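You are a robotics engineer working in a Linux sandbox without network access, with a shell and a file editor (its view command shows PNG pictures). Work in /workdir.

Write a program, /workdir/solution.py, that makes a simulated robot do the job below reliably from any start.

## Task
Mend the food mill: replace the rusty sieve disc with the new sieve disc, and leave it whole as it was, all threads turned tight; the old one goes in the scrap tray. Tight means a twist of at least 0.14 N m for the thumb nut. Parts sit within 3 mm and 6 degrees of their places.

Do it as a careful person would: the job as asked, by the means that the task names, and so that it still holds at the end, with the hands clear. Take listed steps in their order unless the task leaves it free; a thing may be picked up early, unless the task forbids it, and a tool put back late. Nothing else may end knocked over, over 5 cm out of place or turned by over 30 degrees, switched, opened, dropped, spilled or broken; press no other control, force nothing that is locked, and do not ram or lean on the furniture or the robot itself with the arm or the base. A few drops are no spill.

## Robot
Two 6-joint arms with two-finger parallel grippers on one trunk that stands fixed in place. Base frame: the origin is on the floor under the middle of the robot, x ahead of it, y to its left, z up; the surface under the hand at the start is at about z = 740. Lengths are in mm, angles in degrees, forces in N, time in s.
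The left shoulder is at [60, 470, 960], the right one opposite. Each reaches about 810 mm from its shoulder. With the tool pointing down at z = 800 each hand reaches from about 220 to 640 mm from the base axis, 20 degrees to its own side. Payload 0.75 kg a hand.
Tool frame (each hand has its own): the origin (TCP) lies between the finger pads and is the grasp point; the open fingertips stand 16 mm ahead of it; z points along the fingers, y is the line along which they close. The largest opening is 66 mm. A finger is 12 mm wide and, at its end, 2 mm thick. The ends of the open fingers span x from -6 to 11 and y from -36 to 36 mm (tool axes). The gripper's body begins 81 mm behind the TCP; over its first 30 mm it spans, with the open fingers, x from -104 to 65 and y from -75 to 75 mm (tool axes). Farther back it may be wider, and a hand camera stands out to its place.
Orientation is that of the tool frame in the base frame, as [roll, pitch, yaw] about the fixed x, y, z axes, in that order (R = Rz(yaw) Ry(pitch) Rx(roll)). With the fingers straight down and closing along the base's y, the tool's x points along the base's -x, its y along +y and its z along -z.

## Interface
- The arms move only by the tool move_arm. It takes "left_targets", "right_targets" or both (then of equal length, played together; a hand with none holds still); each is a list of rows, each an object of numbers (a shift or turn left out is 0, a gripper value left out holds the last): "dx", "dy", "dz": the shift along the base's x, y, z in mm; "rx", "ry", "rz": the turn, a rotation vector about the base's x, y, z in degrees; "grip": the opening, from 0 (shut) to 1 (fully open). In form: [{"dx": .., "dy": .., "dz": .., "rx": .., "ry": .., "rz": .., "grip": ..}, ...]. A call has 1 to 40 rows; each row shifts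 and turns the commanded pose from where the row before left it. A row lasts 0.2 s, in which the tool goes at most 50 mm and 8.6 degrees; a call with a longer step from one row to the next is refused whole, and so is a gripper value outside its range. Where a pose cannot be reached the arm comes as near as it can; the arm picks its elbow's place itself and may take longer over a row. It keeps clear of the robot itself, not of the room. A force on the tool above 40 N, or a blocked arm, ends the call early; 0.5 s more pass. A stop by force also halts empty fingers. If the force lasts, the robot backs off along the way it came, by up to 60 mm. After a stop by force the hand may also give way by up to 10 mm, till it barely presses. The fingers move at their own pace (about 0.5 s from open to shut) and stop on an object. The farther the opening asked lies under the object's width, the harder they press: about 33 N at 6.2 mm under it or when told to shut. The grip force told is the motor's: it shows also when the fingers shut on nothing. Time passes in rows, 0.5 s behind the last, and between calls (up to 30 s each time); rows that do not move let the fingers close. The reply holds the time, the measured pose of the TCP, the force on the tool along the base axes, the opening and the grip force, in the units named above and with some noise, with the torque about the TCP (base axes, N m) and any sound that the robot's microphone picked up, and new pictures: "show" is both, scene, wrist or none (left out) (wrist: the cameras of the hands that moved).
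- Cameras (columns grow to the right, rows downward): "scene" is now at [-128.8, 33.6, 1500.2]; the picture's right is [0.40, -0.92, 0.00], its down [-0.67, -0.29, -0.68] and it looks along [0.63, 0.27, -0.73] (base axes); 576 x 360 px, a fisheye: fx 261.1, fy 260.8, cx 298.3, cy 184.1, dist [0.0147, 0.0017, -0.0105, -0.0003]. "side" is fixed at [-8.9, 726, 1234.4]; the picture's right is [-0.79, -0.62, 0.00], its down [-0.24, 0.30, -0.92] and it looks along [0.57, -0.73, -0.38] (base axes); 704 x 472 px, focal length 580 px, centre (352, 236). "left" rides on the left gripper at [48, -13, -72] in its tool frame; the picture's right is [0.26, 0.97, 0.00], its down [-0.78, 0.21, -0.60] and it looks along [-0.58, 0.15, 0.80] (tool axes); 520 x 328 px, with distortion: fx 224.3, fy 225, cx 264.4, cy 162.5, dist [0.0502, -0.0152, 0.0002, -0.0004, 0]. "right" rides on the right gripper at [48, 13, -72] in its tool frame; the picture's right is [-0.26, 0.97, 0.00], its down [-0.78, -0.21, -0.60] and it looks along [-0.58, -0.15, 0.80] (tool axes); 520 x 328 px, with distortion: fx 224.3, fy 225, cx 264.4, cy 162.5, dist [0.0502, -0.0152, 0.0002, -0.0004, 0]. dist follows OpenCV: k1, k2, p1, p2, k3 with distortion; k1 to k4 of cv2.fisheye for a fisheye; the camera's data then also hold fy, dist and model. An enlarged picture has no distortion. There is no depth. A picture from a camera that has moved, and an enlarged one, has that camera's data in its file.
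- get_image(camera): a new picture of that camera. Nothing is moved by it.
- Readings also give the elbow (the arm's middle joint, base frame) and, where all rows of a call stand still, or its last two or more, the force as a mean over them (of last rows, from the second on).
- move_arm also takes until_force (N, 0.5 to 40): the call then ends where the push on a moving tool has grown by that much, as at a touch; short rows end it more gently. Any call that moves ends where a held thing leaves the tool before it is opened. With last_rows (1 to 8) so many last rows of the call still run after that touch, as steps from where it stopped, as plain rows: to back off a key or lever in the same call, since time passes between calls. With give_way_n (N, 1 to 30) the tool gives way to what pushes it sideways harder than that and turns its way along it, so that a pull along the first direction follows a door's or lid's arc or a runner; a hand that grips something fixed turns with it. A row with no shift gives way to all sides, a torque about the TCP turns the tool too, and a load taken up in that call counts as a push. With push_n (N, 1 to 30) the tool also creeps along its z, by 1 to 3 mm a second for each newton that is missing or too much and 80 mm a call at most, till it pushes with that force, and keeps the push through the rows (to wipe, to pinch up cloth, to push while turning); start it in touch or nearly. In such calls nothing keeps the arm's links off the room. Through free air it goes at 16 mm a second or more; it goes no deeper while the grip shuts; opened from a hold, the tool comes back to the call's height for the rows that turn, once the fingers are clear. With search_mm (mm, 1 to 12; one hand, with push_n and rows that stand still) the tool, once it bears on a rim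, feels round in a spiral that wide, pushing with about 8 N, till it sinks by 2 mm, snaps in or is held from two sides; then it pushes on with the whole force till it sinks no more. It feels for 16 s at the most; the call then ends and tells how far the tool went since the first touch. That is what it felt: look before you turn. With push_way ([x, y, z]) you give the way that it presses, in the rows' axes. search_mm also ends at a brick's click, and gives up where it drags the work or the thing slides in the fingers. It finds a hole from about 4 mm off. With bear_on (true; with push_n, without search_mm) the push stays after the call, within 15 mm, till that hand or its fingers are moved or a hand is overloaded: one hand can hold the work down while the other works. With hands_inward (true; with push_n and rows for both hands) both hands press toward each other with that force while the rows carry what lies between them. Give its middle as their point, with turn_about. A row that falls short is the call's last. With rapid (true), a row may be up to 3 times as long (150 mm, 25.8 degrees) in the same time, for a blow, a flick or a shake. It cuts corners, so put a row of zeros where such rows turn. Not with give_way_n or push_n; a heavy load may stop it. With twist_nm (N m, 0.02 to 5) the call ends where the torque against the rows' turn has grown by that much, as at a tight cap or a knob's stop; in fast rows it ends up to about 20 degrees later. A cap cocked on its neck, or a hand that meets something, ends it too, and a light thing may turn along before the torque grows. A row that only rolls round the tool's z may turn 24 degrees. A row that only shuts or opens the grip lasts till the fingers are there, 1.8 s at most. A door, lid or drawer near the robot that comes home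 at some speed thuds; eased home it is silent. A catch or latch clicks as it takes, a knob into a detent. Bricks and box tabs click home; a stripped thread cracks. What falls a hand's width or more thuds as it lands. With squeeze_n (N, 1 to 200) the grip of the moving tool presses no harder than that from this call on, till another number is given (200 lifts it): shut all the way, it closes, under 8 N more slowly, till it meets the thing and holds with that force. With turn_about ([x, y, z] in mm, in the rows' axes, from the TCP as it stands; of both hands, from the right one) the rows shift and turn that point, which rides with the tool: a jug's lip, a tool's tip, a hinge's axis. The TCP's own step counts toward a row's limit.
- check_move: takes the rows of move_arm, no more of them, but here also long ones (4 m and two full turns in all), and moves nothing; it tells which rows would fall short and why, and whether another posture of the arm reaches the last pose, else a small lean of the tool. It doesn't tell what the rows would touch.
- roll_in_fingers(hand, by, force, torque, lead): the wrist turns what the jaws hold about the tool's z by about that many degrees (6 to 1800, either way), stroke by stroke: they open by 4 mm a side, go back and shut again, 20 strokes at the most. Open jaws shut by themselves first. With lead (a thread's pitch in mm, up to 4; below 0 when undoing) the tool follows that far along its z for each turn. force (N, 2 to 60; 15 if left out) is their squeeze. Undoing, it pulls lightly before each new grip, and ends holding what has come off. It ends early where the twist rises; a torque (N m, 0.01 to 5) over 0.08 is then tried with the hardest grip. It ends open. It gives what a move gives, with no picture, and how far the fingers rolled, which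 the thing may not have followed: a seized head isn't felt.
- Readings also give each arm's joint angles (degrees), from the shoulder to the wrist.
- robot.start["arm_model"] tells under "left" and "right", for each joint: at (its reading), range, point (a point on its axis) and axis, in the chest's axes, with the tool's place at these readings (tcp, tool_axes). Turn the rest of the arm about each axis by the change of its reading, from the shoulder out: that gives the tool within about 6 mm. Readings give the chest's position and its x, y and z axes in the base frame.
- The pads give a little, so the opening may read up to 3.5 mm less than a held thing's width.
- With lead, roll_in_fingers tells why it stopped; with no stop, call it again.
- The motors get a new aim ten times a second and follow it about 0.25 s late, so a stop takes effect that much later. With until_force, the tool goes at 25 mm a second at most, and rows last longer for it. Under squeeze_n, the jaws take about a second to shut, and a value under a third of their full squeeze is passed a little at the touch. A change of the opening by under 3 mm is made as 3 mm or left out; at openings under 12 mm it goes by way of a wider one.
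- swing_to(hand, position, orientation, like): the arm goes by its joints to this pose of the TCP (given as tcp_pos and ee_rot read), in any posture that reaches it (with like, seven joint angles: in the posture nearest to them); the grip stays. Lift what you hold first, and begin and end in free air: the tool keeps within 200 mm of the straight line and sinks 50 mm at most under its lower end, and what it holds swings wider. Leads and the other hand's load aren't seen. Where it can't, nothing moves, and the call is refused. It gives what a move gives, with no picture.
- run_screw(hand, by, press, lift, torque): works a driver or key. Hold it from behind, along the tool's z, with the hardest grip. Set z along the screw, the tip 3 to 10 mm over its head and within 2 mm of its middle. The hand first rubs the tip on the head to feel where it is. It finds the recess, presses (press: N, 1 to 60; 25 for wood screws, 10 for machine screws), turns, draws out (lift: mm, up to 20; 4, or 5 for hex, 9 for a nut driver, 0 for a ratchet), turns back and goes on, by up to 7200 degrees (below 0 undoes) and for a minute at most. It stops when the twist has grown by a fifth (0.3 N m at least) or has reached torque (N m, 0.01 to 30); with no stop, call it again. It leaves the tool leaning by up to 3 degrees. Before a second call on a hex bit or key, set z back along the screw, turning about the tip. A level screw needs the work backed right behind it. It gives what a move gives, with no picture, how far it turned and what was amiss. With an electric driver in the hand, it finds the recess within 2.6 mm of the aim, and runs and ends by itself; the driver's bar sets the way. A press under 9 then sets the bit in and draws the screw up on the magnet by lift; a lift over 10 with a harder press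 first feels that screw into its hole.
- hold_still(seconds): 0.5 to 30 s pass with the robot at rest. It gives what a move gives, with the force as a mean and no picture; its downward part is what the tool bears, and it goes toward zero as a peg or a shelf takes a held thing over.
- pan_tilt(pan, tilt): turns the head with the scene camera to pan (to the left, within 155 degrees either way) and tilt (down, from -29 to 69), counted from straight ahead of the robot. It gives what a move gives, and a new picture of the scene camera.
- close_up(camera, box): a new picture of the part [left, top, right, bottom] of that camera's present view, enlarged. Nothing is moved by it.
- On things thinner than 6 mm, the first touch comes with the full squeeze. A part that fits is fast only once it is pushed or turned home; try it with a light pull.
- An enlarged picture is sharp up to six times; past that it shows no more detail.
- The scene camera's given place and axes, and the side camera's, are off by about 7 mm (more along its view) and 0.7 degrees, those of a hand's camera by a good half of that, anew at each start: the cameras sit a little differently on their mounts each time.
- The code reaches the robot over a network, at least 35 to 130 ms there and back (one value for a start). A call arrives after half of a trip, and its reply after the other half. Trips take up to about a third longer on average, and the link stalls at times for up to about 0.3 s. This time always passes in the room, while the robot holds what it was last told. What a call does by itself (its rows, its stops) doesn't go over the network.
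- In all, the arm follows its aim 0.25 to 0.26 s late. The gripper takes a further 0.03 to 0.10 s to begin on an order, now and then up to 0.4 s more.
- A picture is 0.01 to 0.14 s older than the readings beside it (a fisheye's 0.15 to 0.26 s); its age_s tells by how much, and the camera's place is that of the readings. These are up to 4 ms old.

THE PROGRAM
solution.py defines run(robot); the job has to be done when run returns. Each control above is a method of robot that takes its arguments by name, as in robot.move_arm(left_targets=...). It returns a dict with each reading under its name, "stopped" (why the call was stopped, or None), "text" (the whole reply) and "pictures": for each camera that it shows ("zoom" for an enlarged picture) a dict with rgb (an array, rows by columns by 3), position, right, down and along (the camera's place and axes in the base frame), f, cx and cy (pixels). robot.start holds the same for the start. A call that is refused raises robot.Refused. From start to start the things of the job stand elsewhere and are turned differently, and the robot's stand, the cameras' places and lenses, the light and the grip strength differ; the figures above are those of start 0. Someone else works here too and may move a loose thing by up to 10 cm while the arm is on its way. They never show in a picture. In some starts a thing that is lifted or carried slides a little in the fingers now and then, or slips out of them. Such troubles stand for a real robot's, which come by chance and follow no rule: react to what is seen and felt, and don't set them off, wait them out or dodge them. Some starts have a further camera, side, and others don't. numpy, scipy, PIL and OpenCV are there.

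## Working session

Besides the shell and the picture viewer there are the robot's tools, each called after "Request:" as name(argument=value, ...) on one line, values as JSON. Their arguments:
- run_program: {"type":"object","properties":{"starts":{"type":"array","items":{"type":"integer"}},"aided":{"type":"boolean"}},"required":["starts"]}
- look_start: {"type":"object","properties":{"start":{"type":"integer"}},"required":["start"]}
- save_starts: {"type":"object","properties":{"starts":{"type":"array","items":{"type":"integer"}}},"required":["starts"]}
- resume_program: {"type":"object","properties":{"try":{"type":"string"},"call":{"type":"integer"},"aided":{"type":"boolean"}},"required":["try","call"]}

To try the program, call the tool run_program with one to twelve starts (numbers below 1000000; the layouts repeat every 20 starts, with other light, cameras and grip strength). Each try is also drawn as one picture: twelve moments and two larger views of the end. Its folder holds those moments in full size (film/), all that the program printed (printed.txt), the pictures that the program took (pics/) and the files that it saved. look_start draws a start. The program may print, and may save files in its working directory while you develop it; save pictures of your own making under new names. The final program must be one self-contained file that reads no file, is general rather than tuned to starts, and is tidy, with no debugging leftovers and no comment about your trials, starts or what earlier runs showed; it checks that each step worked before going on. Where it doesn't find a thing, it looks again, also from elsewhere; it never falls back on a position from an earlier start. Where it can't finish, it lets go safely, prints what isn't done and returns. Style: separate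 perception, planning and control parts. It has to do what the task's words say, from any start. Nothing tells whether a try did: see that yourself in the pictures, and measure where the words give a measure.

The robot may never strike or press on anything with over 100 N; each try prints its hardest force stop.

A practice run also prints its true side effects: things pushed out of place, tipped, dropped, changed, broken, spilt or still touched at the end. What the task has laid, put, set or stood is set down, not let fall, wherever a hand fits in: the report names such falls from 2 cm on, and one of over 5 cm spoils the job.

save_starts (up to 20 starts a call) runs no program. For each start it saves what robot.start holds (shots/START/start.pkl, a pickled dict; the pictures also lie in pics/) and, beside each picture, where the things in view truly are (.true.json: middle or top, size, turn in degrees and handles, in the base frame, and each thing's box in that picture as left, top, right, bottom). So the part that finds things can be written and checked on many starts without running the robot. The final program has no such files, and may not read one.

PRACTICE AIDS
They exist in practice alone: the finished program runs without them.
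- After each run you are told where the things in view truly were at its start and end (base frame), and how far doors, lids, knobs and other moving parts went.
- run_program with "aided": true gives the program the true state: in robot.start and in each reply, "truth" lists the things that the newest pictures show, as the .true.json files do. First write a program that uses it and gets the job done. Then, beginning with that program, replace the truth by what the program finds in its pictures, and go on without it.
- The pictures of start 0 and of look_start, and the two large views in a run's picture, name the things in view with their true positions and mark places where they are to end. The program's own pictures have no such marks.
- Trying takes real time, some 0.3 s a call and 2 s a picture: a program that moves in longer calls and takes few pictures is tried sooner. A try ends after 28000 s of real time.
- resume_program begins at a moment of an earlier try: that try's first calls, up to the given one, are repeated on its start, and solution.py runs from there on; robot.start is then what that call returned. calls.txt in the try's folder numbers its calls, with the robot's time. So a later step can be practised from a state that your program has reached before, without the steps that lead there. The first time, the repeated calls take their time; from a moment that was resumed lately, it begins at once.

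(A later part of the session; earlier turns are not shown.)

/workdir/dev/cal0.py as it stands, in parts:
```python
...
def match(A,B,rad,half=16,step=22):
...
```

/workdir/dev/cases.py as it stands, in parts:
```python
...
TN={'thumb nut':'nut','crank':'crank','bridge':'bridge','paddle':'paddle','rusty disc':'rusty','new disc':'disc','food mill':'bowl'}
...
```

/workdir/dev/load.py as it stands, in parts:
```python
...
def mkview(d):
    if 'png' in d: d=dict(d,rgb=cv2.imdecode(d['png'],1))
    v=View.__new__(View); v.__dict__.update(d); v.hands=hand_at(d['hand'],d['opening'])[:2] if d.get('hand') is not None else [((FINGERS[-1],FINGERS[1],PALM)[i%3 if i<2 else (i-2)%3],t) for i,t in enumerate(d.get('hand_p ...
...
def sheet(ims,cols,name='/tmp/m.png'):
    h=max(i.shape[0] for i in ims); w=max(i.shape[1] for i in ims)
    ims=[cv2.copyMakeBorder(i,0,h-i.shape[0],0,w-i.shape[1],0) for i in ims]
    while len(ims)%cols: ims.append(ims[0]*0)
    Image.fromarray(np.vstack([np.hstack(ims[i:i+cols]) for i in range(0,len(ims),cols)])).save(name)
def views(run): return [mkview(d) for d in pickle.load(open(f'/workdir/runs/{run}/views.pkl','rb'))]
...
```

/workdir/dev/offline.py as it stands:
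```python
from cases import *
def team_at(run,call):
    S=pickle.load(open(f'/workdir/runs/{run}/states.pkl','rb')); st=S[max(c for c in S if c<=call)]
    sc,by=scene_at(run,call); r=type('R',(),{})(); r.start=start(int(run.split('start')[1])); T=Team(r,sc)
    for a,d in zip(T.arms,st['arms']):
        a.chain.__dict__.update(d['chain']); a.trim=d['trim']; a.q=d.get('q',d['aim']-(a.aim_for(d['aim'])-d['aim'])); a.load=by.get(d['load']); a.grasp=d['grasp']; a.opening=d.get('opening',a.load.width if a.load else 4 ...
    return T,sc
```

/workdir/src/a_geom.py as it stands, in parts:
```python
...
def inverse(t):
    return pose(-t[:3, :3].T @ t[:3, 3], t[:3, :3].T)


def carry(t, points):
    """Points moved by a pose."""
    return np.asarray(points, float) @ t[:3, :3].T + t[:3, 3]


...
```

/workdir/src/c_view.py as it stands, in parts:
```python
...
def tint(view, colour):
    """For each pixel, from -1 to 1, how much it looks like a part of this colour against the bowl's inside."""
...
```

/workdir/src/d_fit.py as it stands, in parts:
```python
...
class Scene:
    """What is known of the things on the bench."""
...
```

```bash
cd /workdir/dev; cat cases.py inj.py sv.py t_peer2.py; cat ../src/a_geom.py | head -120
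```

```text
from load import *
import re,os
TN={'thumb nut':'nut','crank':'crank','bridge':'bridge','paddle':'paddle','rusty disc':'rusty','new disc':'disc','food mill':'bowl'}
def scene_at(run,call):
    S=pickle.load(open(f'/workdir/runs/{run}/states.pkl','rb')); k=max(c for c in S if c<=call); sc=Scene(); by={t.name:t for t in sc.things}
    for n,d in S[k]['things'].items(): by[n].__dict__.update(d)
    return sc,by
def groups(run,kind):
    """(thing name, first call, last call, truth text) for each inspect/peer/on_spindle inside a recover"""
    L=open(f'/workdir/runs/{run}/log.txt').read().split('\n'); out=[]; cur=[]; op=None
    for l in L:
        m=re.match(r' *(\d+) +(%s)\((.*?)[,)]'%kind,l)
        if m: op=(m[2],m[3],int(m[1]))
        m=re.match(r' *(\d+) +(= (%s)|.*FOUND|sightings|find|inspect|peer|on_spindle|uncover)'%kind,l)
        if m and op and int(m[1])>op[2]: cur.append((op[1],op[2],int(m[1]))); op=None
        m=re.match(r' *(\d+) +FOUND (.*?) (<|None).*T:(.*)',l)
        if m:
            t=re.search(TN[m[2]]+r' \[(.*?)\] y(\S+) t(\d+)',m[4]) if m[2] in TN else None
            out+=[(*c,m[2],None if not t else (np.array(eval(t[1])),float(t[2]),float(t[3]))) for c in cur]; cur=[]
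        if 'CHECKPOINT' in l: cur=[]
    return out
def mid(t,at): return carry(at,(t.shape.corners.min(0)+t.shape.corners.max(0))/2)
def b(at): return 'None' if at is None else '<%.0f %.0f %.0f y%.0f l%.0f>'%(*at[:3,3],yaw_of(at),lean_of(at))
import sys,glob,re
for f in sorted(glob.glob('/workdir/runs/%s_*/log.txt'%sys.argv[1])):
    print('==',f.split('/')[3]); last=None
    for l in open(f):
        m=re.match(r' *(\d+) +(INJECT .*|FOUND .*|!! .*|FAILED.*|STOP.*|set_up.*)',l)
        if not m: continue
        t=m[2]
        if t.startswith('!!'):
            if last==m[1] or 'Dropped' in t and injected: last=m[1]; continue
            last=m[1]; t=t.replace(' is not where it was','')
        injected=t.startswith('INJECT')
        if injected: t='\n   INJ '+t.split()[1]+' '+t.split()[-1]
        if t.startswith('FOUND'):
            a=re.match(r'FOUND (\w+).*?(l[\d.]+>|None).*astray (\w+) in_mill (\w+)',t); tr=re.findall(r'(\w+) \[.*?\] y\S+ t(\d+)',t.split('T:')[-1])
            key={'rusty':'rusty','new':'disc','thumb':'nut','food':'bowl'}.get(a[1],a[1])
            t='%s %s%s%s t%s'%(a[1],a[2].strip('>').split('.')[0],' astray'*(a[3]=='True'),' on'*(a[4]=='True'),dict(tr).get(key))
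        if t.startswith('set_up'): t='up'
        print('%s:%s;'%(m[1],t[:70]) if not injected else t+':',end=' ')
    print()
from load import *
import sys
run=sys.argv[1]; vs=views(run); sc=Scene(); by={t.name:t for t in sc.things}; ims=[]
K=float(sys.argv[3]) if len(sys.argv)>3 else 1.2
for n in eval(sys.argv[2]):
    v=[x for x in vs if x.n==n][0]; fits=getattr(v,'fits',{})
    k=K*520/max(v.rgb.shape[:2])
    im=cv2.resize((255*(v.rgb/255.)**.7).astype(np.uint8),None,fx=k,fy=k,interpolation=cv2.INTER_CUBIC); txt='V%d c%d %s'%(n,v.call,v.side)
    for i,(name,(g,at,s,steps,others)) in enumerate(fits.items()):
        p,a,t,l=seen_edges(by[name].shape,at,v,[(by[o].shape,t) for o,t in others])
        for x in (v.project(p)+.5)*k-.5: cv2.circle(im,tuple(np.round(x*16).astype(int)),14,[(0,255,0),(255,0,255),(0,255,255),(255,255,0)][i%4],-1,cv2.LINE_AA,4)
        txt+=' %s %.2f'%(name.split()[-1],s)
    cv2.putText(im,txt,(4,16),0,0.5,(0,0,0),3); cv2.putText(im,txt,(4,16),0,0.5,(255,255,0),1); ims.append(im)
sheet(ims,min(len(ims),int(sys.argv[4]) if len(sys.argv)>4 else 3))
from load import *
import sys
exec(open('peer_fn.py').read())
ims=[]; name=sys.argv[3]
for s in eval(sys.argv[1]):
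    run='033_start%d'%s; vs={v.n:v for v in views(run)}; D=pickle.load(open(f'../runs/{run}/data.pkl','rb'))
    for d in D:
        if d['tag'] not in sys.argv[2].split(','): continue
        sc=Scene()
        for t in sc.things: t.pose,t.in_mill=d['things'][t.name]
        part=getattr(sc,name); V=[vs[n] for n in d['views']]; b=sc.bowl.pose; t0=time.time()
        if sc.paddle.in_mill: sc.paddle.pose=max((fit(sc.paddle.shape,sc.seat(sc.paddle)@upright(0,0,0,y),V,freedom(1,9,2,3),sc.placed(sc.paddle),1) for y in range(0,120,15)),key=lambda e:e[1])[0]
        others=[t.placed for t in sc.things if t.pose is not None and (t.in_mill or t is sc.bowl) and t is not part]
        if name=='nut' and d['tag']!='nut':
            try: others.append((sc.crank.shape,pickle.load(open('/tmp/crank_%d_%s.pkl'%(s,d['tag']),'rb'))))
            except FileNotFoundError: pass
        t1=time.time(); sp=Space(others); r=[(at,su,0,sp.room([(part.shape,at)],5,0)) for at,su in tumbled(part,V,b,others)]
        T=d['truth']['mill crank' if name=='crank' else 'thumb nut']
        print(s,d['tag'],'%.1fs %.1fs'%(t1-t0,time.time()-t1),'truth',T['centre'],T.get('tilt'),' | '.join('%s l%.0f s%.2f e%.2f r%.1f'%(carry(at,(part.shape.corners.min(0)+part.shape.corners.max(0))/2).round(),lean_of(at),su,e,ro) for at,su,e,ro in r[:3]))
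        if not r: continue
        pickle.dump(r[0][0],open('/tmp/%s_%d_%s.pkl'%(name,s,d['tag']),'wb'))
        for v in V[:2]:
            px=v.project(carry(r[0][0],[(28*(name=='crank'),0,10)]))[0]; rr=int((60 if name=='crank' else 35)*v.scale(carry(b,[(0,0,60)]))[0]); K=110;k=K/rr
            im=cv2.warpAffine((255*(v.rgb/255.)**.6).astype(np.uint8),np.array([[k,0,K-px[0]*k],[0,k,K-px[1]*k]]),(2*K,2*K),flags=cv2.INTER_CUBIC)
            for x in (v.project(seen_edges(part.shape,r[0][0],v,others)[0])-px)*k+K: cv2.circle(im,tuple(np.round(x*16).astype(int)),14,(0,255,0),-1,cv2.LINE_AA,4)
            ims.append(im)
sheet(ims,6)
import itertools

import cv2
import numpy as np
from scipy.spatial import ConvexHull
from scipy.spatial.transform import Rotation

# =============================================================================
# Geometry. Lengths in mm, angles in degrees, poses are 4 x 4 matrices.
# =============================================================================

BENCH = 740.0                       # height of the bench top
UP = np.array([0.0, 0.0, 1.0])


class Trouble(Exception):
    """A step that could not be done."""


class Lost(Trouble):
    """A thing is not where it was last seen."""

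    def __init__(self, thing):
        super().__init__(f"the {thing.name} is not where it was")
        self.thing = thing


class Dropped(Lost):
    """A part has left the fingers."""


class Stuck(Lost):
    """A part does not come off, or does not go on."""


def turn(vector):
    """Rotation matrix of a rotation vector."""
    return cv2.Rodrigues(np.radians(np.asarray(vector, float)))[0]


def turn_of(matrix):
    """Rotation vector of a rotation matrix."""
    return np.degrees(Rotation.from_matrix(matrix).as_rotvec())


def pose(position=(0, 0, 0), rotation=None):
    result = np.eye(4)
    result[:3, 3] = position
    if rotation is not None:
        result[:3, :3] = rotation
    return result


def upright(x, y, z, yaw=0.0):
    return pose((x, y, z), turn((0, 0, yaw)))


def inverse(t):
    return pose(-t[:3, :3].T @ t[:3, 3], t[:3, :3].T)


def carry(t, points):
    """Points moved by a pose."""
    return np.asarray(points, float) @ t[:3, :3].T + t[:3, 3]


def shifted(t, shift):
    return pose(t[:3, 3] + shift, t[:3, :3])


def raised(t, height):
    return shifted(t, height * UP)


def difference(start, end):
    """Shift and rotation vector, in base axes, from one pose to another."""
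    return np.r_[end[:3, 3] - start[:3, 3], turn_of(end[:3, :3] @ start[:3, :3].T)]


def displaced(t, step):
    return pose(t[:3, 3] + step[:3], turn(step[3:]) @ t[:3, :3])


def yaw_of(t):
    return np.degrees(np.arctan2(t[1, 0], t[0, 0]))


def lean_of(t):
    return np.degrees(np.arccos(np.clip(t[2, 2], -1, 1)))


def wrap(angle, period=360.0):
    return (angle + period / 2) % period - period / 2


def heading(azimuth):
    return np.array([np.cos(np.radians(azimuth)), np.sin(np.radians(azimuth)), 0.0])


def azimuth_of(vector):
    return np.degrees(np.arctan2(vector[1], vector[0]))


def unit(vectors):
    return vectors / np.maximum(np.linalg.norm(vectors, axis=-1, keepdims=True), 1e-9)


def hand_axes(azimuth, tilt, roll=0.0):
    """Tool axes with the fingers leaning from straight down toward an azimuth.

    Without roll the hand's camera hangs on the lower side, looking that way.
    """
    return (turn((0, 0, azimuth)) @ turn((0, -tilt, 0)) @ np.diag([-1.0, 1.0, -1.0])
            @ turn((0, 0, roll)))


def picture_pose(picture):
    axes = np.array([picture["right"], picture["down"], picture["along"]], float).T
    return pose(picture["position"], Rotation.from_matrix(axes).as_matrix())
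```

```bash
cd /workdir/dev; cat load.py; python - <<'E'
from offline import *
ims=[]
for run,vn in (('054_start32',(97,98,99,100)),('054_start30',(84,85,86,87))):
    vs={v.n:v for v in views(run)}
    for n in vn:
        v=vs[n]; k=480/max(v.rgb.shape[:2]); print(v.rgb.shape)
        ims.append(cv2.resize(v.rgb,None,fx=k,fy=k,interpolation=cv2.INTER_AREA))
sheet(ims,4)
E
grep -n "peer\|FOUND\|search_bowl" ../runs/054_start32/log.txt | tail -8; cat spy.py | head -150
```

```text
import pickle,glob,time
for f in sorted(glob.glob('/workdir/src/*.py')): exec(open(f).read())
from PIL import Image
np.set_printoptions(precision=2,suppress=True,linewidth=200)
def mkview(d):
    if 'png' in d: d=dict(d,rgb=cv2.imdecode(d['png'],1))
    v=View.__new__(View); v.__dict__.update(d); v.hands=hand_at(d['hand'],d['opening'])[:2] if d.get('hand') is not None else [((FINGERS[-1],FINGERS[1],PALM)[i%3 if i<2 else (i-2)%3],t) for i,t in enumerate(d.get('hand_poses',[]))]; v.tensor=None; return v
def start(s): return pickle.load(open(f'/workdir/shots/{s%20}/start.pkl','rb'))
def sheet(ims,cols,name='/tmp/m.png'):
    h=max(i.shape[0] for i in ims); w=max(i.shape[1] for i in ims)
    ims=[cv2.copyMakeBorder(i,0,h-i.shape[0],0,w-i.shape[1],0) for i in ims]
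    while len(ims)%cols: ims.append(ims[0]*0)
    Image.fromarray(np.vstack([np.hstack(ims[i:i+cols]) for i in range(0,len(ims),cols)])).save(name)
def views(run): return [mkview(d) for d in pickle.load(open(f'/workdir/runs/{run}/views.pkl','rb'))]
def onplane(v,px,z):
    r=v.pose[:3,:3]@np.r_[(np.array(px)-v.centre)/v.focal,1]; return v.eye+r*(z-v.eye[2])/r[2]
def rectify(v,frame,us,vs_,k=3,grid=10,gain=1.0):
    """frame: pose; picture of its x-y plane"""
    U,V=np.meshgrid(np.arange(us[0],us[1],1/k),np.arange(vs_[0],vs_[1],1/k))
    im=sample(v.rgb,v.project(carry(frame,np.stack([U,V,0*U],-1))))
    im=(255*(im/255.)**gain).astype(np.uint8); ov=im.copy()
    for u in range(int(np.ceil(us[0]/grid))*grid,us[1],grid):
        x=int(round((u-us[0])*k)); cv2.line(ov,(x,0),(x,9999),(0,255,255) if u%(5*grid) else (255,255,0),1)
        if u%(2*grid)==0: cv2.putText(im,str(u),(x-8,10),0,0.35,(255,255,0),1); cv2.putText(ov,str(u),(x-8,10),0,0.35,(255,255,0),1)
    for u in range(int(np.ceil(vs_[0]/grid))*grid,vs_[1],grid):
        y=int(round((u-vs_[0])*k)); cv2.line(ov,(0,y),(9999,y),(0,255,255) if u%(5*grid) else (255,255,0),1)
        if u%(2*grid)==0: cv2.putText(im,str(u),(0,y+3),0,0.35,(255,255,0),1); cv2.putText(ov,str(u),(0,y+3),0,0.35,(255,255,0),1)
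    return cv2.addWeighted(im,.75,ov,.25,0)
XZ=pose((0,0,0),np.array([[1,0,0],[0,0,1],[0,-1,0.]]).T); YZ=pose((0,0,0),np.array([[0,1,0],[0,0,1],[1,0,0.]]).T)

def overlay(v,items,k=1,gain=.7,text=None):
    im=cv2.resize((255*(v.rgb/255.)**gain).astype(np.uint8),None,fx=k,fy=k,interpolation=cv2.INTER_CUBIC)
    for i,(sh,at) in enumerate(items):
        p,a,t,l=seen_edges(sh,at,v,[o for j,o in enumerate(items) if j!=i])
        for x in (v.project(p)+.5)*k-.5: cv2.circle(im,tuple(np.round(x*16).astype(int)),14,[(0,255,0),(255,0,255),(0,255,255),(255,255,0)][i%4],-1,cv2.LINE_AA,4)
    if text: cv2.putText(im,text,(4,16),0,0.5,(255,255,0),2)
    return im
(327, 520, 3)
(327, 520, 3)
(327, 520, 3)
(327, 520, 3)
(327, 520, 3)
(327, 520, 3)
(327, 520, 3)
(327, 520, 3)
285: 316      peer(rusty disc)
293: 325        search_bowl(rusty disc, [V72,V73,V74,V75]) -> False 
300: 331  FOUND rusty disc <407.5 -35.0 738.4 y0.0 l0.0> mid [407.46 -35.   751.55] astray False in_mill False  T: bowl [343, -89, 821] y-76.0 t0; rusty [414, -44, 753] y-134.0 t0
338: 364  FOUND rusty disc <420.8 -19.3 738.7 y-0.2 l0.0> mid [420.8  -19.26 751.89] astray False in_mill False  T: bowl [343, -89, 821] y-76.0 t0; rusty [428, -28, 753] y-124.0 t0
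403: 410      peer(new disc)
411: 419        search_bowl(new disc, [V97,V98,V99,V100]) -> True 
412: 419      = peer [V97,V98,V99,V100] 
414: 419  FOUND new disc <344.2 -126.4 773.5 y24.7 l0.4> mid [ 344.19 -126.47  786.61] astray False in_mill True  T: bowl [343, -89, 821] y-76.0 t0; disc [441, -255, 753] y62.0 t180; rusty [426, 193, 757] y-161.0 t0


# ---------------------------------------------------------------- development only
import resource, pickle, time as _time, os, traceback
np.set_printoptions(precision=2,suppress=True,linewidth=220)
LOG=open('log.txt','w'); DEPTH=[0]; SAVED=[]; CALLS=[0]; TRUTH={}; T0=_time.time(); JOB=[None]
def P(*a): print('%4d %s'%(CALLS[0],'  '*DEPTH[0]),*a,file=LOG,flush=True)
def brief(x):
    if isinstance(x,Thing): return x.name
    if isinstance(x,Arm): return x.side
    if isinstance(x,Exception): return type(x).__name__+' '+str(x)
    if isinstance(x,View): return 'V%s'%getattr(x,'n','?')
    if isinstance(x,np.ndarray) and x.shape==(4,4): return '<%.1f %.1f %.1f y%.1f l%.1f>'%(*x[:3,3],yaw_of(x),lean_of(x))
    if isinstance(x,np.ndarray): return str(x) if x.size<8 else 'arr'
    if isinstance(x,(list,tuple)): return '['+','.join(brief(i) for i in x[:5])+']'
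    if isinstance(x,(float,np.floating)): return '%.2f'%x
    if isinstance(x,(int,str,bool,np.bool_,np.integer)) or x is None: return str(x)
    return type(x).__name__
def spy(cls,*names,after=None,quiet=False):
    for name in names:
        def make(f,name):
            def g(self,*a,**k):
                head='%s(%s)'%(name,', '.join(brief(x) for x in ([self] if isinstance(self,Arm) else [])+list(a)))
                if not quiet: P(head)
                DEPTH[0]+=1
                try: r=f(self,*a,**k)
                except Exception as e:
                    DEPTH[0]-=1; P('!!',name,type(e).__name__,brief(list(e.args))); raise
                DEPTH[0]-=1
                extra=after(self,*a) if after else ''
                if quiet: P(head,'->',brief(r),extra)
                elif r is not None or extra: P('=',name,brief(r),extra)
                return r
            return g
        if hasattr(cls,name): setattr(cls,name,make(getattr(cls,name),name))
def stow(v):
    if v.rgb is not None:
        v.png=cv2.imencode('.jpg',np.ascontiguousarray(v.rgb),[cv2.IMWRITE_JPEG_QUALITY,97,cv2.IMWRITE_JPEG_SAMPLING_FACTOR,cv2.IMWRITE_JPEG_SAMPLING_FACTOR_444])[1]; v.rgb=v.tensor=None
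_init=View.__init__
def _vinit(self,picture):
    _init(self,picture)
    if picture.get('_new'):
        picture['_new']=False; self.n=len(SAVED); self.call=CALLS[0]; SAVED.append(self)
        if len(SAVED)>8: SAVED[-9].tensor=None
        if len(SAVED)>32: stow(SAVED[-33])
View.__init__=_vinit
_fit=fit; LAST=[None]
def fit(shape,guess,views,steps,others=(),tries=2):
    r=_fit(shape,guess,views,steps,others,tries); LAST[0]=(difference(guess,r[0]),r[1])
    name=[t.name for t in JOB[0].scene.things if t.shape is shape] if JOB[0] else []
    if name and QUIET[0]==0:
        for v in views: v.__dict__.setdefault('fits',{})[name[0]]=(guess,r[0],r[1],steps,[([t.name for t in JOB[0].scene.things if t.shape is o[0]][0],o[1]) for o in others])
    return r
QUIET=[0]; YAWS=[None]
class Robot:
    def __init__(self,robot): self.robot=robot; self.start=robot.start; self.Refused=robot.Refused
    def __getattr__(self,name):
        f=getattr(self.robot,name)
        def g(**k):
            CALLS[0]+=1; r=f(**k)
            for p in (r.get('pictures') or {}).values(): p['_new']=True
            for t in r.get('truth') or []: TRUTH.setdefault(t['name'],{}).update(t,call=CALLS[0])
            now={t['name'].split()[-1]:t.get('yaw') for t in r.get('truth') or []}
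            if 'bowl' in now and JOB[0] and JOB[0].scrapped:
                y=[int(wrap(now[k]-now['bowl']+o,p)) if k in now and getattr(JOB[0].scene,k).in_mill else None for k,o,p in(('paddle',0,120),('crank',40,360))]
                if y!=YAWS[0] and y!=[None,None]: YAWS[0]=y; P('YAWS',y)
            if r.get('stopped'): P('STOP',name,r['stopped'])
            if 'out of reach' in r.get('text',''): P('SHORT',[l for l in r['text'].split('\n') if 'out of reach' in l])
            if r.get('sound'): P('SOUND',r['sound'])
            return r
        return g
def tell(*names):
    out=[]
    for n,t in TRUTH.items():
        if any(k in n for k in names) and t['call']>CALLS[0]-12: out.append('%s %s y%s t%s'%(n.split()[-1] if 'rusty' not in n else 'rusty',[int(v) for v in t.get('centre') or t.get('top')],t.get('yaw'),t.get('tilt')))
    return ' T: '+'; '.join(out) if out else ''
def save_views():
    out=[]
    for v in SAVED:
        stow(v); d={k:x for k,x in v.__dict__.items() if k not in('hands','tensor','rgb')}; d['hand_poses']=[t for _,t in v.hands]; out.append(d)
    pickle.dump(out,open('views.pkl','wb'))
STATES={}
def checkpoint(job,name):
    STATES[CALLS[0]]=dict(name=name,things={t.name:{k:v for k,v in t.__dict__.items() if k in('pose','in_mill','yaw_in_mill','missing','astray')} for t in job.scene.things},job=(job.surveyed,job.scrapped,job.checked,job.driver.tight),
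        arms=[dict(chain=dict(a.chain.__dict__),aim=a.aim.copy(),q=a.q.copy(),opening=a.opening,trim=a.trim.copy(),bias=a.bias.copy(),grasp=a.grasp,load=a.load and a.load.name) for a in job.team.arms])
    pickle.dump(STATES,open('states.pkl','wb')); P('CHECKPOINT',name,'%.0fs'%(_time.time()-T0),'%dMB'%(resource.getrusage(0).ru_maxrss/1024))
def restore(robot,run,call):
    s=int(run.split('start')[1]); st=pickle.load(open('/workdir/shots/%d/start.pkl'%(s%20),'rb')); state=pickle.load(open('/workdir/runs/%s/states.pkl'%run,'rb'))[call]
    CALLS[0]=call; r=robot.hold_still(seconds=.5); st.update({k:v for k,v in r.items() if k not in('pictures','chest position','chest axes')})
    st['pictures']={c:robot.get_image(camera=c)['pictures'][c] for c in('left','right')}
    robot.start=st; job=Job(robot); by={t.name:t for t in job.scene.things}
    for n,d in state['things'].items(): by[n].__dict__.update(d)
    job.surveyed,job.scrapped,job.checked,job.driver.tight=state.get('job',(True,False,False,False))
    for a,d in zip(job.team.arms,state['arms']):
        a.chain.__dict__.update(d['chain']); a.aim,a.trim,a.bias,a.grasp=d['aim'],d['trim'],d['bias'],d['grasp']; a.load=by.get(d['load']); a.take(r)
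    return job
def guarded(f):
    try: f()
    except Exception: P(traceback.format_exc()); print(traceback.format_exc()[-600:])
    finally: save_views(); P('END %.0fs'%(_time.time()-T0))
TURN=NutDriver.turn_to
spy(Scene,'refit',quiet=True,after=lambda s,t,*a:'s%.2f d%s %s'%(LAST[0][1],LAST[0][0],brief(t.pose)))
spy(Scene,'anchor',quiet=True,after=lambda s,*a:'s%.2f d%s'%(LAST[0][1],LAST[0][0][:3]))
spy(Eyes,'survey','calibrate','inspect','find','post','peer','on_spindle')
spy(Scene,"sightings","fit_on_spindle","search_bowl","identify",quiet=True)
spy(Arm,'grip','press','lower',quiet=True,after=lambda s,*a:'F%s'%s.force)
spy(Arm,'settle',quiet=True,after=lambda s,t,*a:str(s.error(t)))
_cal=calibrate
def calibrate(chains,views):
    r=_cal(chains,views); P('calibrated',len(views),r,*[c.errors for c in chains.values()]); return r
spy(Handler,'swing_crank','pick','put_down','align','thread_on','locate','feel_grip',after=lambda s,*a:'')
spy(Handler,'withdraw','lift',quiet=True,after=lambda s,arm,*a:'F%s'%arm.force)
spy(NutDriver,'unscrew','approach','screw_on','creep')
spy(NutDriver,'turn_to',quiet=True,after=lambda s,*a:'az%.1f F%s Tz%.2f'%(s.azimuth,s.arm.force,s.arm.torque[2]))
spy(NutDriver,'measure',quiet=True,after=lambda s,*a:tell('bowl','nut','crank'))
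spy(Job,'recover','set_up','rescue','check','tighten','uncover','empty_hands','clear_hands')
spy(Job,'take','lay_aside','scrap','remove','install',after=lambda s,*a:tell(*([a[0].name.split()[-1]] if a and isinstance(a[0],Thing) else []),'bowl'))
_recover=Job.recover
def recover(self,thing):
    _recover(self,thing); P('FOUND',thing.name,brief(thing.pose),'mid',None if thing.pose is None else carry(thing.pose,(thing.shape.corners.min(0)+thing.shape.corners.max(0))/2),'astray',thing.astray,'in_mill',thing.in_mill,tell(thing.name.split()[0] if 'new' not in thing.name else 'sieve','bowl'))
Job.recover=recover
def verbose():
    _send=Arm.send
    def send(self,rows,**o):
        a0=self.q; r=_send(self,rows,**o)
        P('send',self.side,len(rows),'q',self.q.round(1),'res',self.aim_for(self.q)-self.aim,'trim',self.trim,'F',self.force,'T',self.torque,[l for l in self.reply['text'].split('\n') if 'short' in l or 'reach' in l or 'near' in l]); return r
    Arm.send=send

def stepwise(job,until=None):
    due=job.due; last=[None]
    def d():
        r=due(); name=r[0][0] if r else 'end'
        if last[0]!=CALLS[0]:
            last[0]=CALLS[0]; checkpoint(job,'next: '+name)
            if job.surveyed: P('SEATS',{p.name:np.round(job.scene.off_seat(p),1).tolist() for p in job.scene.parts if p.in_mill and p.pose is not None})
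        return [] if until and until in name else r
    job.due=d
    try: job.mend(); print('DONE',{t.name:t.mishaps for t in job.scene.things if t.mishaps})
    except (Trouble,job.robot.Refused) as e:
        job.due=due; print('FAILED',e,[w for w,*_ in job.due()]); P('FAILED',e); checkpoint(job,'failed'); P(traceback.format_exc()); job.empty_hands()
```

View /tmp/m.png

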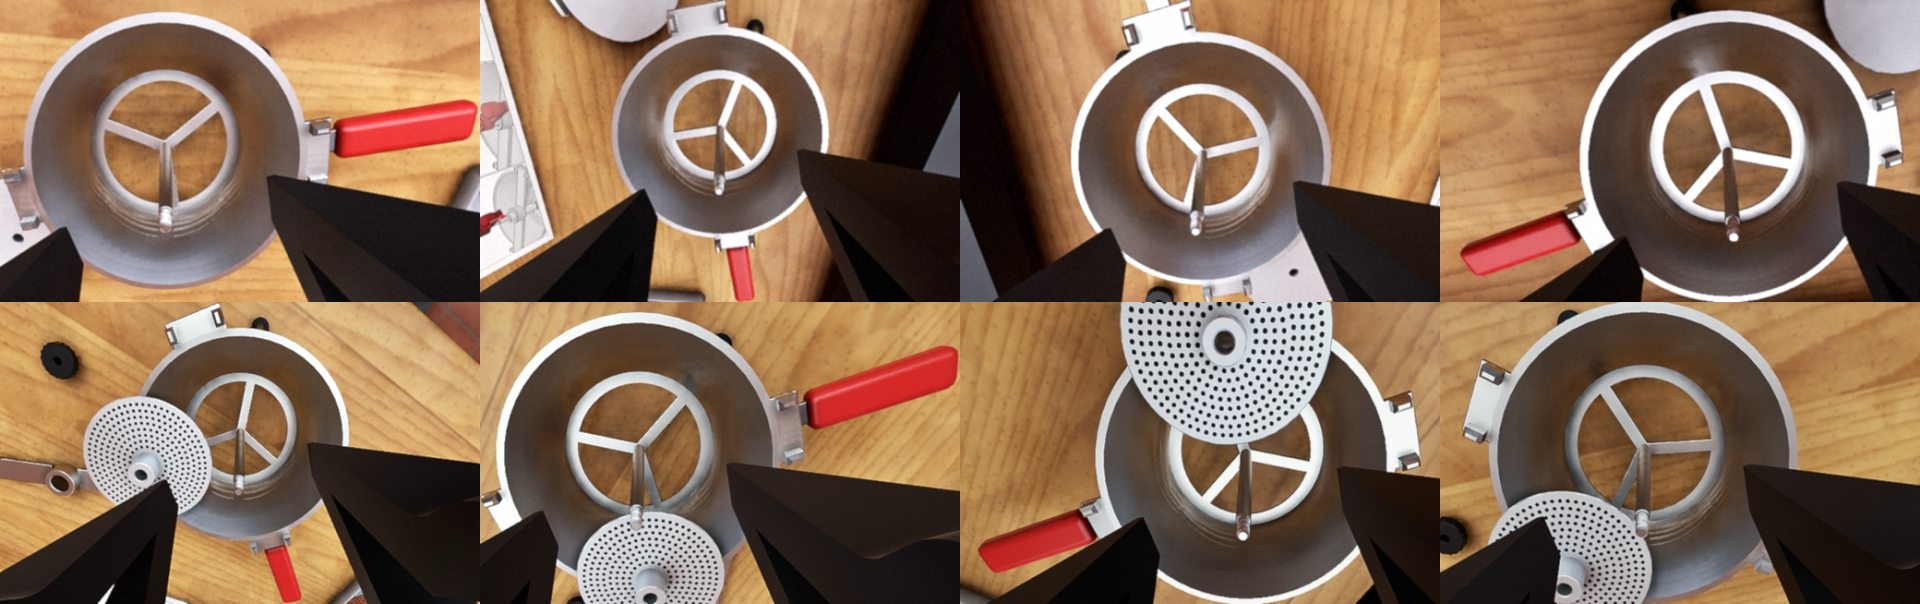

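```bash
cd /workdir/dev; cat > t_disc0.py <<'E'
from offline import *
cases=[]
for f in sorted(glob.glob('/workdir/runs/*/log.txt')):
    run=f.split('/')[3]
    if int(run[:3])<39 or not os.path.exists(f.replace('log.txt','states.pkl')): continue
    L=open(f).read().split('\n')
    for i,l in enumerate(L):
        m=re.match(r' *(\d+) +search_bowl\((rusty disc|new disc), \[(.*?)\]\) -> (\w+)',l)
        if m:
            tr=None
            for l2 in L[i:]:
                if 'FOUND' in l2 or 'CHECKPOINT' in l2:
                    t=re.search(TN[m[2]]+r' \[(.*?)\] y(\S+) t(\d+)',l2.split('T:')[-1]); tr=t and (eval(t[1]),float(t[2]),float(t[3])); break
            cases.append((run,int(m[1]),m[2],[int(x[1:]) for x in m[3].split(',') if x],m[4],tr)); print(cases[-1])
pickle.dump(cases,open('disc_cases.pkl','wb'))
E
python t_disc0.py; ls ../runs | tail -30; ls ../runs/054_start24; tail -5 ../runs/054_start24/printed.txt
```

```text
('049_start80', 358, 'rusty disc', [77, 78, 79, 80], 'True', ((450, -77, 820), -162.0, 106.0))
('049_start80', 372, 'rusty disc', [83, 84, 85, 86], 'True', ((450, -77, 820), -162.0, 106.0))
('049_start80', 385, 'rusty disc', [89, 90, 91, 92], 'True', ((450, -77, 820), -162.0, 106.0))
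('049_start80', 398, 'rusty disc', [95, 96, 97, 98], 'True', ((450, -77, 820), -162.0, 106.0))
('049_start81', 367, 'rusty disc', [85, 86, 87, 88], 'True', ((352, -33, 786), -107.0, 0.0))
('049_start83', 322, 'rusty disc', [78, 79, 80, 81], 'False', ((307, 101, 753), -145.0, 180.0))
('049_start86', 357, 'rusty disc', [96, 97, 98, 99], 'True', ((373, -146, 786), -62.0, 0.0))
('049_start88', 372, 'rusty disc', [85, 86, 87, 88], 'True', ((369, -160, 786), -86.0, 0.0))
('052_start1', 203, 'new disc', [73, 74, 75, 76], 'False', ((378, -144, 793), -178.0, 73.0))
('052_start6', 170, 'new disc', [64, 65, 66, 67], 'False', ((500, -159, 753), 13.0, 0.0))
('054_start20', 332, 'rusty disc', [64, 65, 66, 67], 'False', ((231, -8, 753), -119.0, 0.0))
('054_start20', 405, 'new disc', [83, 84, 85, 86], 'False', ((521, -224, 753), 148.0, 180.0))
('054_start20', 476, 'new disc', [102, 103, 104, 105], 'True', ((527, -161, 856), 45.0, 0.0))
('054_start20', 489, 'new disc', [108, 109, 110, 111], 'False', None)
('054_start20', 576, 'new disc', [152, 153, 154, 155], 'True', ((527, -161, 856), 45.0, 0.0))
('054_start20', 589, 'new disc', [158, 159, 160, 161], 'True', ((527, -161, 856), 45.0, 0.0))
('054_start22', 354, 'rusty disc', [73, 74, 75, 76], 'False', ((403, 21, 753), -109.0, 180.0))
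('054_start24', 337, 'rusty disc', [65, 66, 67, 68], 'False', ((429, 197, 770), -14.0, 20.0))
('054_start24', 441, 'new disc', [95, 96, 97, 98], 'False', None)
('054_start24', 517, 'new disc', [133, 134, 135, 136], 'False', None)
('054_start24', 584, 'new disc', [167, 168, 169, 170], 'False', None)
('054_start24', 659, 'new disc', [205, 206, 207, 208], 'False', None)
('054_start30', 316, 'rusty disc', [65, 66, 67, 68], 'False', ((396, 123, 753), -26.0, 0.0))
('054_start30', 380, 'new disc', [84, 85, 86, 87], 'True', ((433, -190, 845), -28.0, 0.0))
('054_start31', 319, 'rusty disc', [65, 66, 67, 68], 'True', ((417, -74, 805), -60.0, 133.0))
('054_start31', 332, 'rusty disc', [71, 72, 73, 74], 'True', ((417, -74, 805), -60.0, 133.0))
('054_start31', 420, 'new disc', [90, 91, 92, 93], 'True', ((385, -147, 818), 66.0, 43.0))
('054_start31', 434, 'new disc', [96, 97, 98, 99], 'True', ((385, -147, 818), 66.0, 43.0))
('054_start31', 447, 'new disc', [102, 103, 104, 105], 'True', ((385, -147, 818), 66.0, 43.0))
('054_start32', 325, 'rusty disc', [72, 73, 74, 75], 'False', ((414, -44, 753), -134.0, 0.0))
('054_start32', 419, 'new disc', [97, 98, 99, 100], 'True', ((441, -255, 753), 62.0, 180.0))
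('054_start33', 305, 'rusty disc', [64, 65, 66, 67], 'False', ((305, 51, 753), 116.0, 180.0))
('054_start34', 311, 'rusty disc', [64, 65, 66, 67], 'False', None)
('054_start34', 362, 'rusty disc', [90, 91, 92, 93], 'False', None)
('054_start34', 417, 'rusty disc', [118, 119, 120, 121], 'False', None)
('054_start34', 473, 'rusty disc', [146, 147, 148, 149], 'False', None)
049_start84
049_start86
049_start88
050_start100
050_start101
050_start102
050_start103
050_start104
050_start105
050_start106
050_start107
051_start104
051_start65
051_start74
051_start77
052_start0
052_start1
052_start2
052_start3
052_start5
052_start6
053_start1
054_start20
054_start22
054_start24
054_start30
054_start31
054_start32
054_start33
054_start34
calls.txt
film
film.png
log.txt
pics
printed.txt
solution.py
states.pkl
views.pkl
FAILED the new disc is nowhere to be seen ['find the new disc', 'put on the new disc', 'put on the paddle', 'put on the bridge', 'put on the crank', 'put on the thumb nut', 'turn the thumb nut tight', 'check the mill']
```

```bash
cd /workdir/dev; cat > t_disc1.py <<'E'
from offline import *
cases=pickle.load(open('disc_cases.pkl','rb')); out=[]; seen=set()
fix={('054_start24',441):((387,-64,818),0,None),('054_start24',517):((387,-64,818),0,None),('054_start34',311):((491,22,793),0,None),('054_start34',362):((491,22,793),0,None),('054_start20',489):((527,-161,856),0,0)}
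for run,call,name,vn,res,tr in cases:
    tr=tr or fix.get((run,call))
    if tr is None or (run,tr[0]) in seen: continue
    seen.add((run,tr[0]))
    raw={d['n']:d for d in pickle.load(open(f'/workdir/runs/{run}/views.pkl','rb'))}
    S=pickle.load(open(f'/workdir/runs/{run}/states.pkl','rb')); k=max(c for c in S if c<=call)
    things=S[k]['things']
    # the bowl as followed in these views
    for n in vn:
        f=raw[n].get('fits',{}).get('food mill')
        if f: things['food mill']['pose']=f[1]
    out.append(dict(run=run,call=call,name=name,views=[raw[n] for n in vn],things=things,truth=tr))
pickle.dump(out,open('disc_set.pkl','wb')); print(len(out))
E
python t_disc1.py; cat > dset.py <<'E'
from offline import *
def dcases(which=None):
    for i,c in enumerate(pickle.load(open('/workdir/dev/disc_set.pkl','rb'))):
        if which is not None and i not in which: continue
        sc=Scene(); by={t.name:t for t in sc.things}
        for n,d in c['things'].items(): by[n].__dict__.update(d)
        part=by[c['name']]; part.pose=None; part.in_mill=part.astray=False
        yield i,c,sc,part,[mkview(d) for d in c['views']]
E
python - <<'E'
from dset import *
ims=[]
for i,c,sc,part,V in dcases():
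    loc=carry(inverse(sc.bowl.pose),c['truth'][0]); print(i,c['run'],c['name'],c['truth'],'r%.0f z%.0f'%(np.linalg.norm(loc[:2]),loc[2]))
    if np.linalg.norm(loc[:2])<125 and loc[2]>50 or i in(2,):
        for v in V:
            t=tint(v,part.colour); im=np.hstack([v.rgb,np.dstack([((t+1)*127).astype(np.uint8)]*3)]); ims.append(cv2.resize(im,None,fx=.46,fy=.46,interpolation=cv2.INTER_AREA))
sheet(ims,4)
E
```

```text
21
0 049_start80 rusty disc ((450, -77, 820), -162.0, 106.0) r15 z80
1 049_start81 rusty disc ((352, -33, 786), -107.0, 0.0) r13 z46
2 049_start83 rusty disc ((307, 101, 753), -145.0, 180.0) r243 z13
3 049_start86 rusty disc ((373, -146, 786), -62.0, 0.0) r3 z46
4 049_start88 rusty disc ((369, -160, 786), -86.0, 0.0) r7 z46
5 052_start1 new disc ((378, -144, 793), -178.0, 73.0) r103 z53
6 052_start6 new disc ((500, -159, 753), 13.0, 0.0) r130 z13
7 054_start20 rusty disc ((231, -8, 753), -119.0, 0.0) r244 z13
8 054_start20 new disc ((521, -224, 753), 148.0, 180.0) r153 z13
9 054_start20 new disc ((527, -161, 856), 45.0, 0.0) r101 z116
10 054_start22 rusty disc ((403, 21, 753), -109.0, 180.0) r146 z13
11 054_start24 rusty disc ((429, 197, 770), -14.0, 20.0) r240 z30
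12 054_start24 new disc ((387, -64, 818), 0, None) r39 z78
13 054_start30 rusty disc ((396, 123, 753), -26.0, 0.0) r246 z13
14 054_start30 new disc ((433, -190, 845), -28.0, 0.0) r86 z105
15 054_start31 rusty disc ((417, -74, 805), -60.0, 133.0) r53 z65
16 054_start31 new disc ((385, -147, 818), 66.0, 43.0) r31 z78
17 054_start32 rusty disc ((414, -44, 753), -134.0, 0.0) r108 z13
18 054_start32 new disc ((441, -255, 753), 62.0, 180.0) r161 z13
19 054_start33 rusty disc ((305, 51, 753), 116.0, 180.0) r193 z13
20 054_start34 rusty disc ((491, 22, 793), 0, None) r130 z53
```

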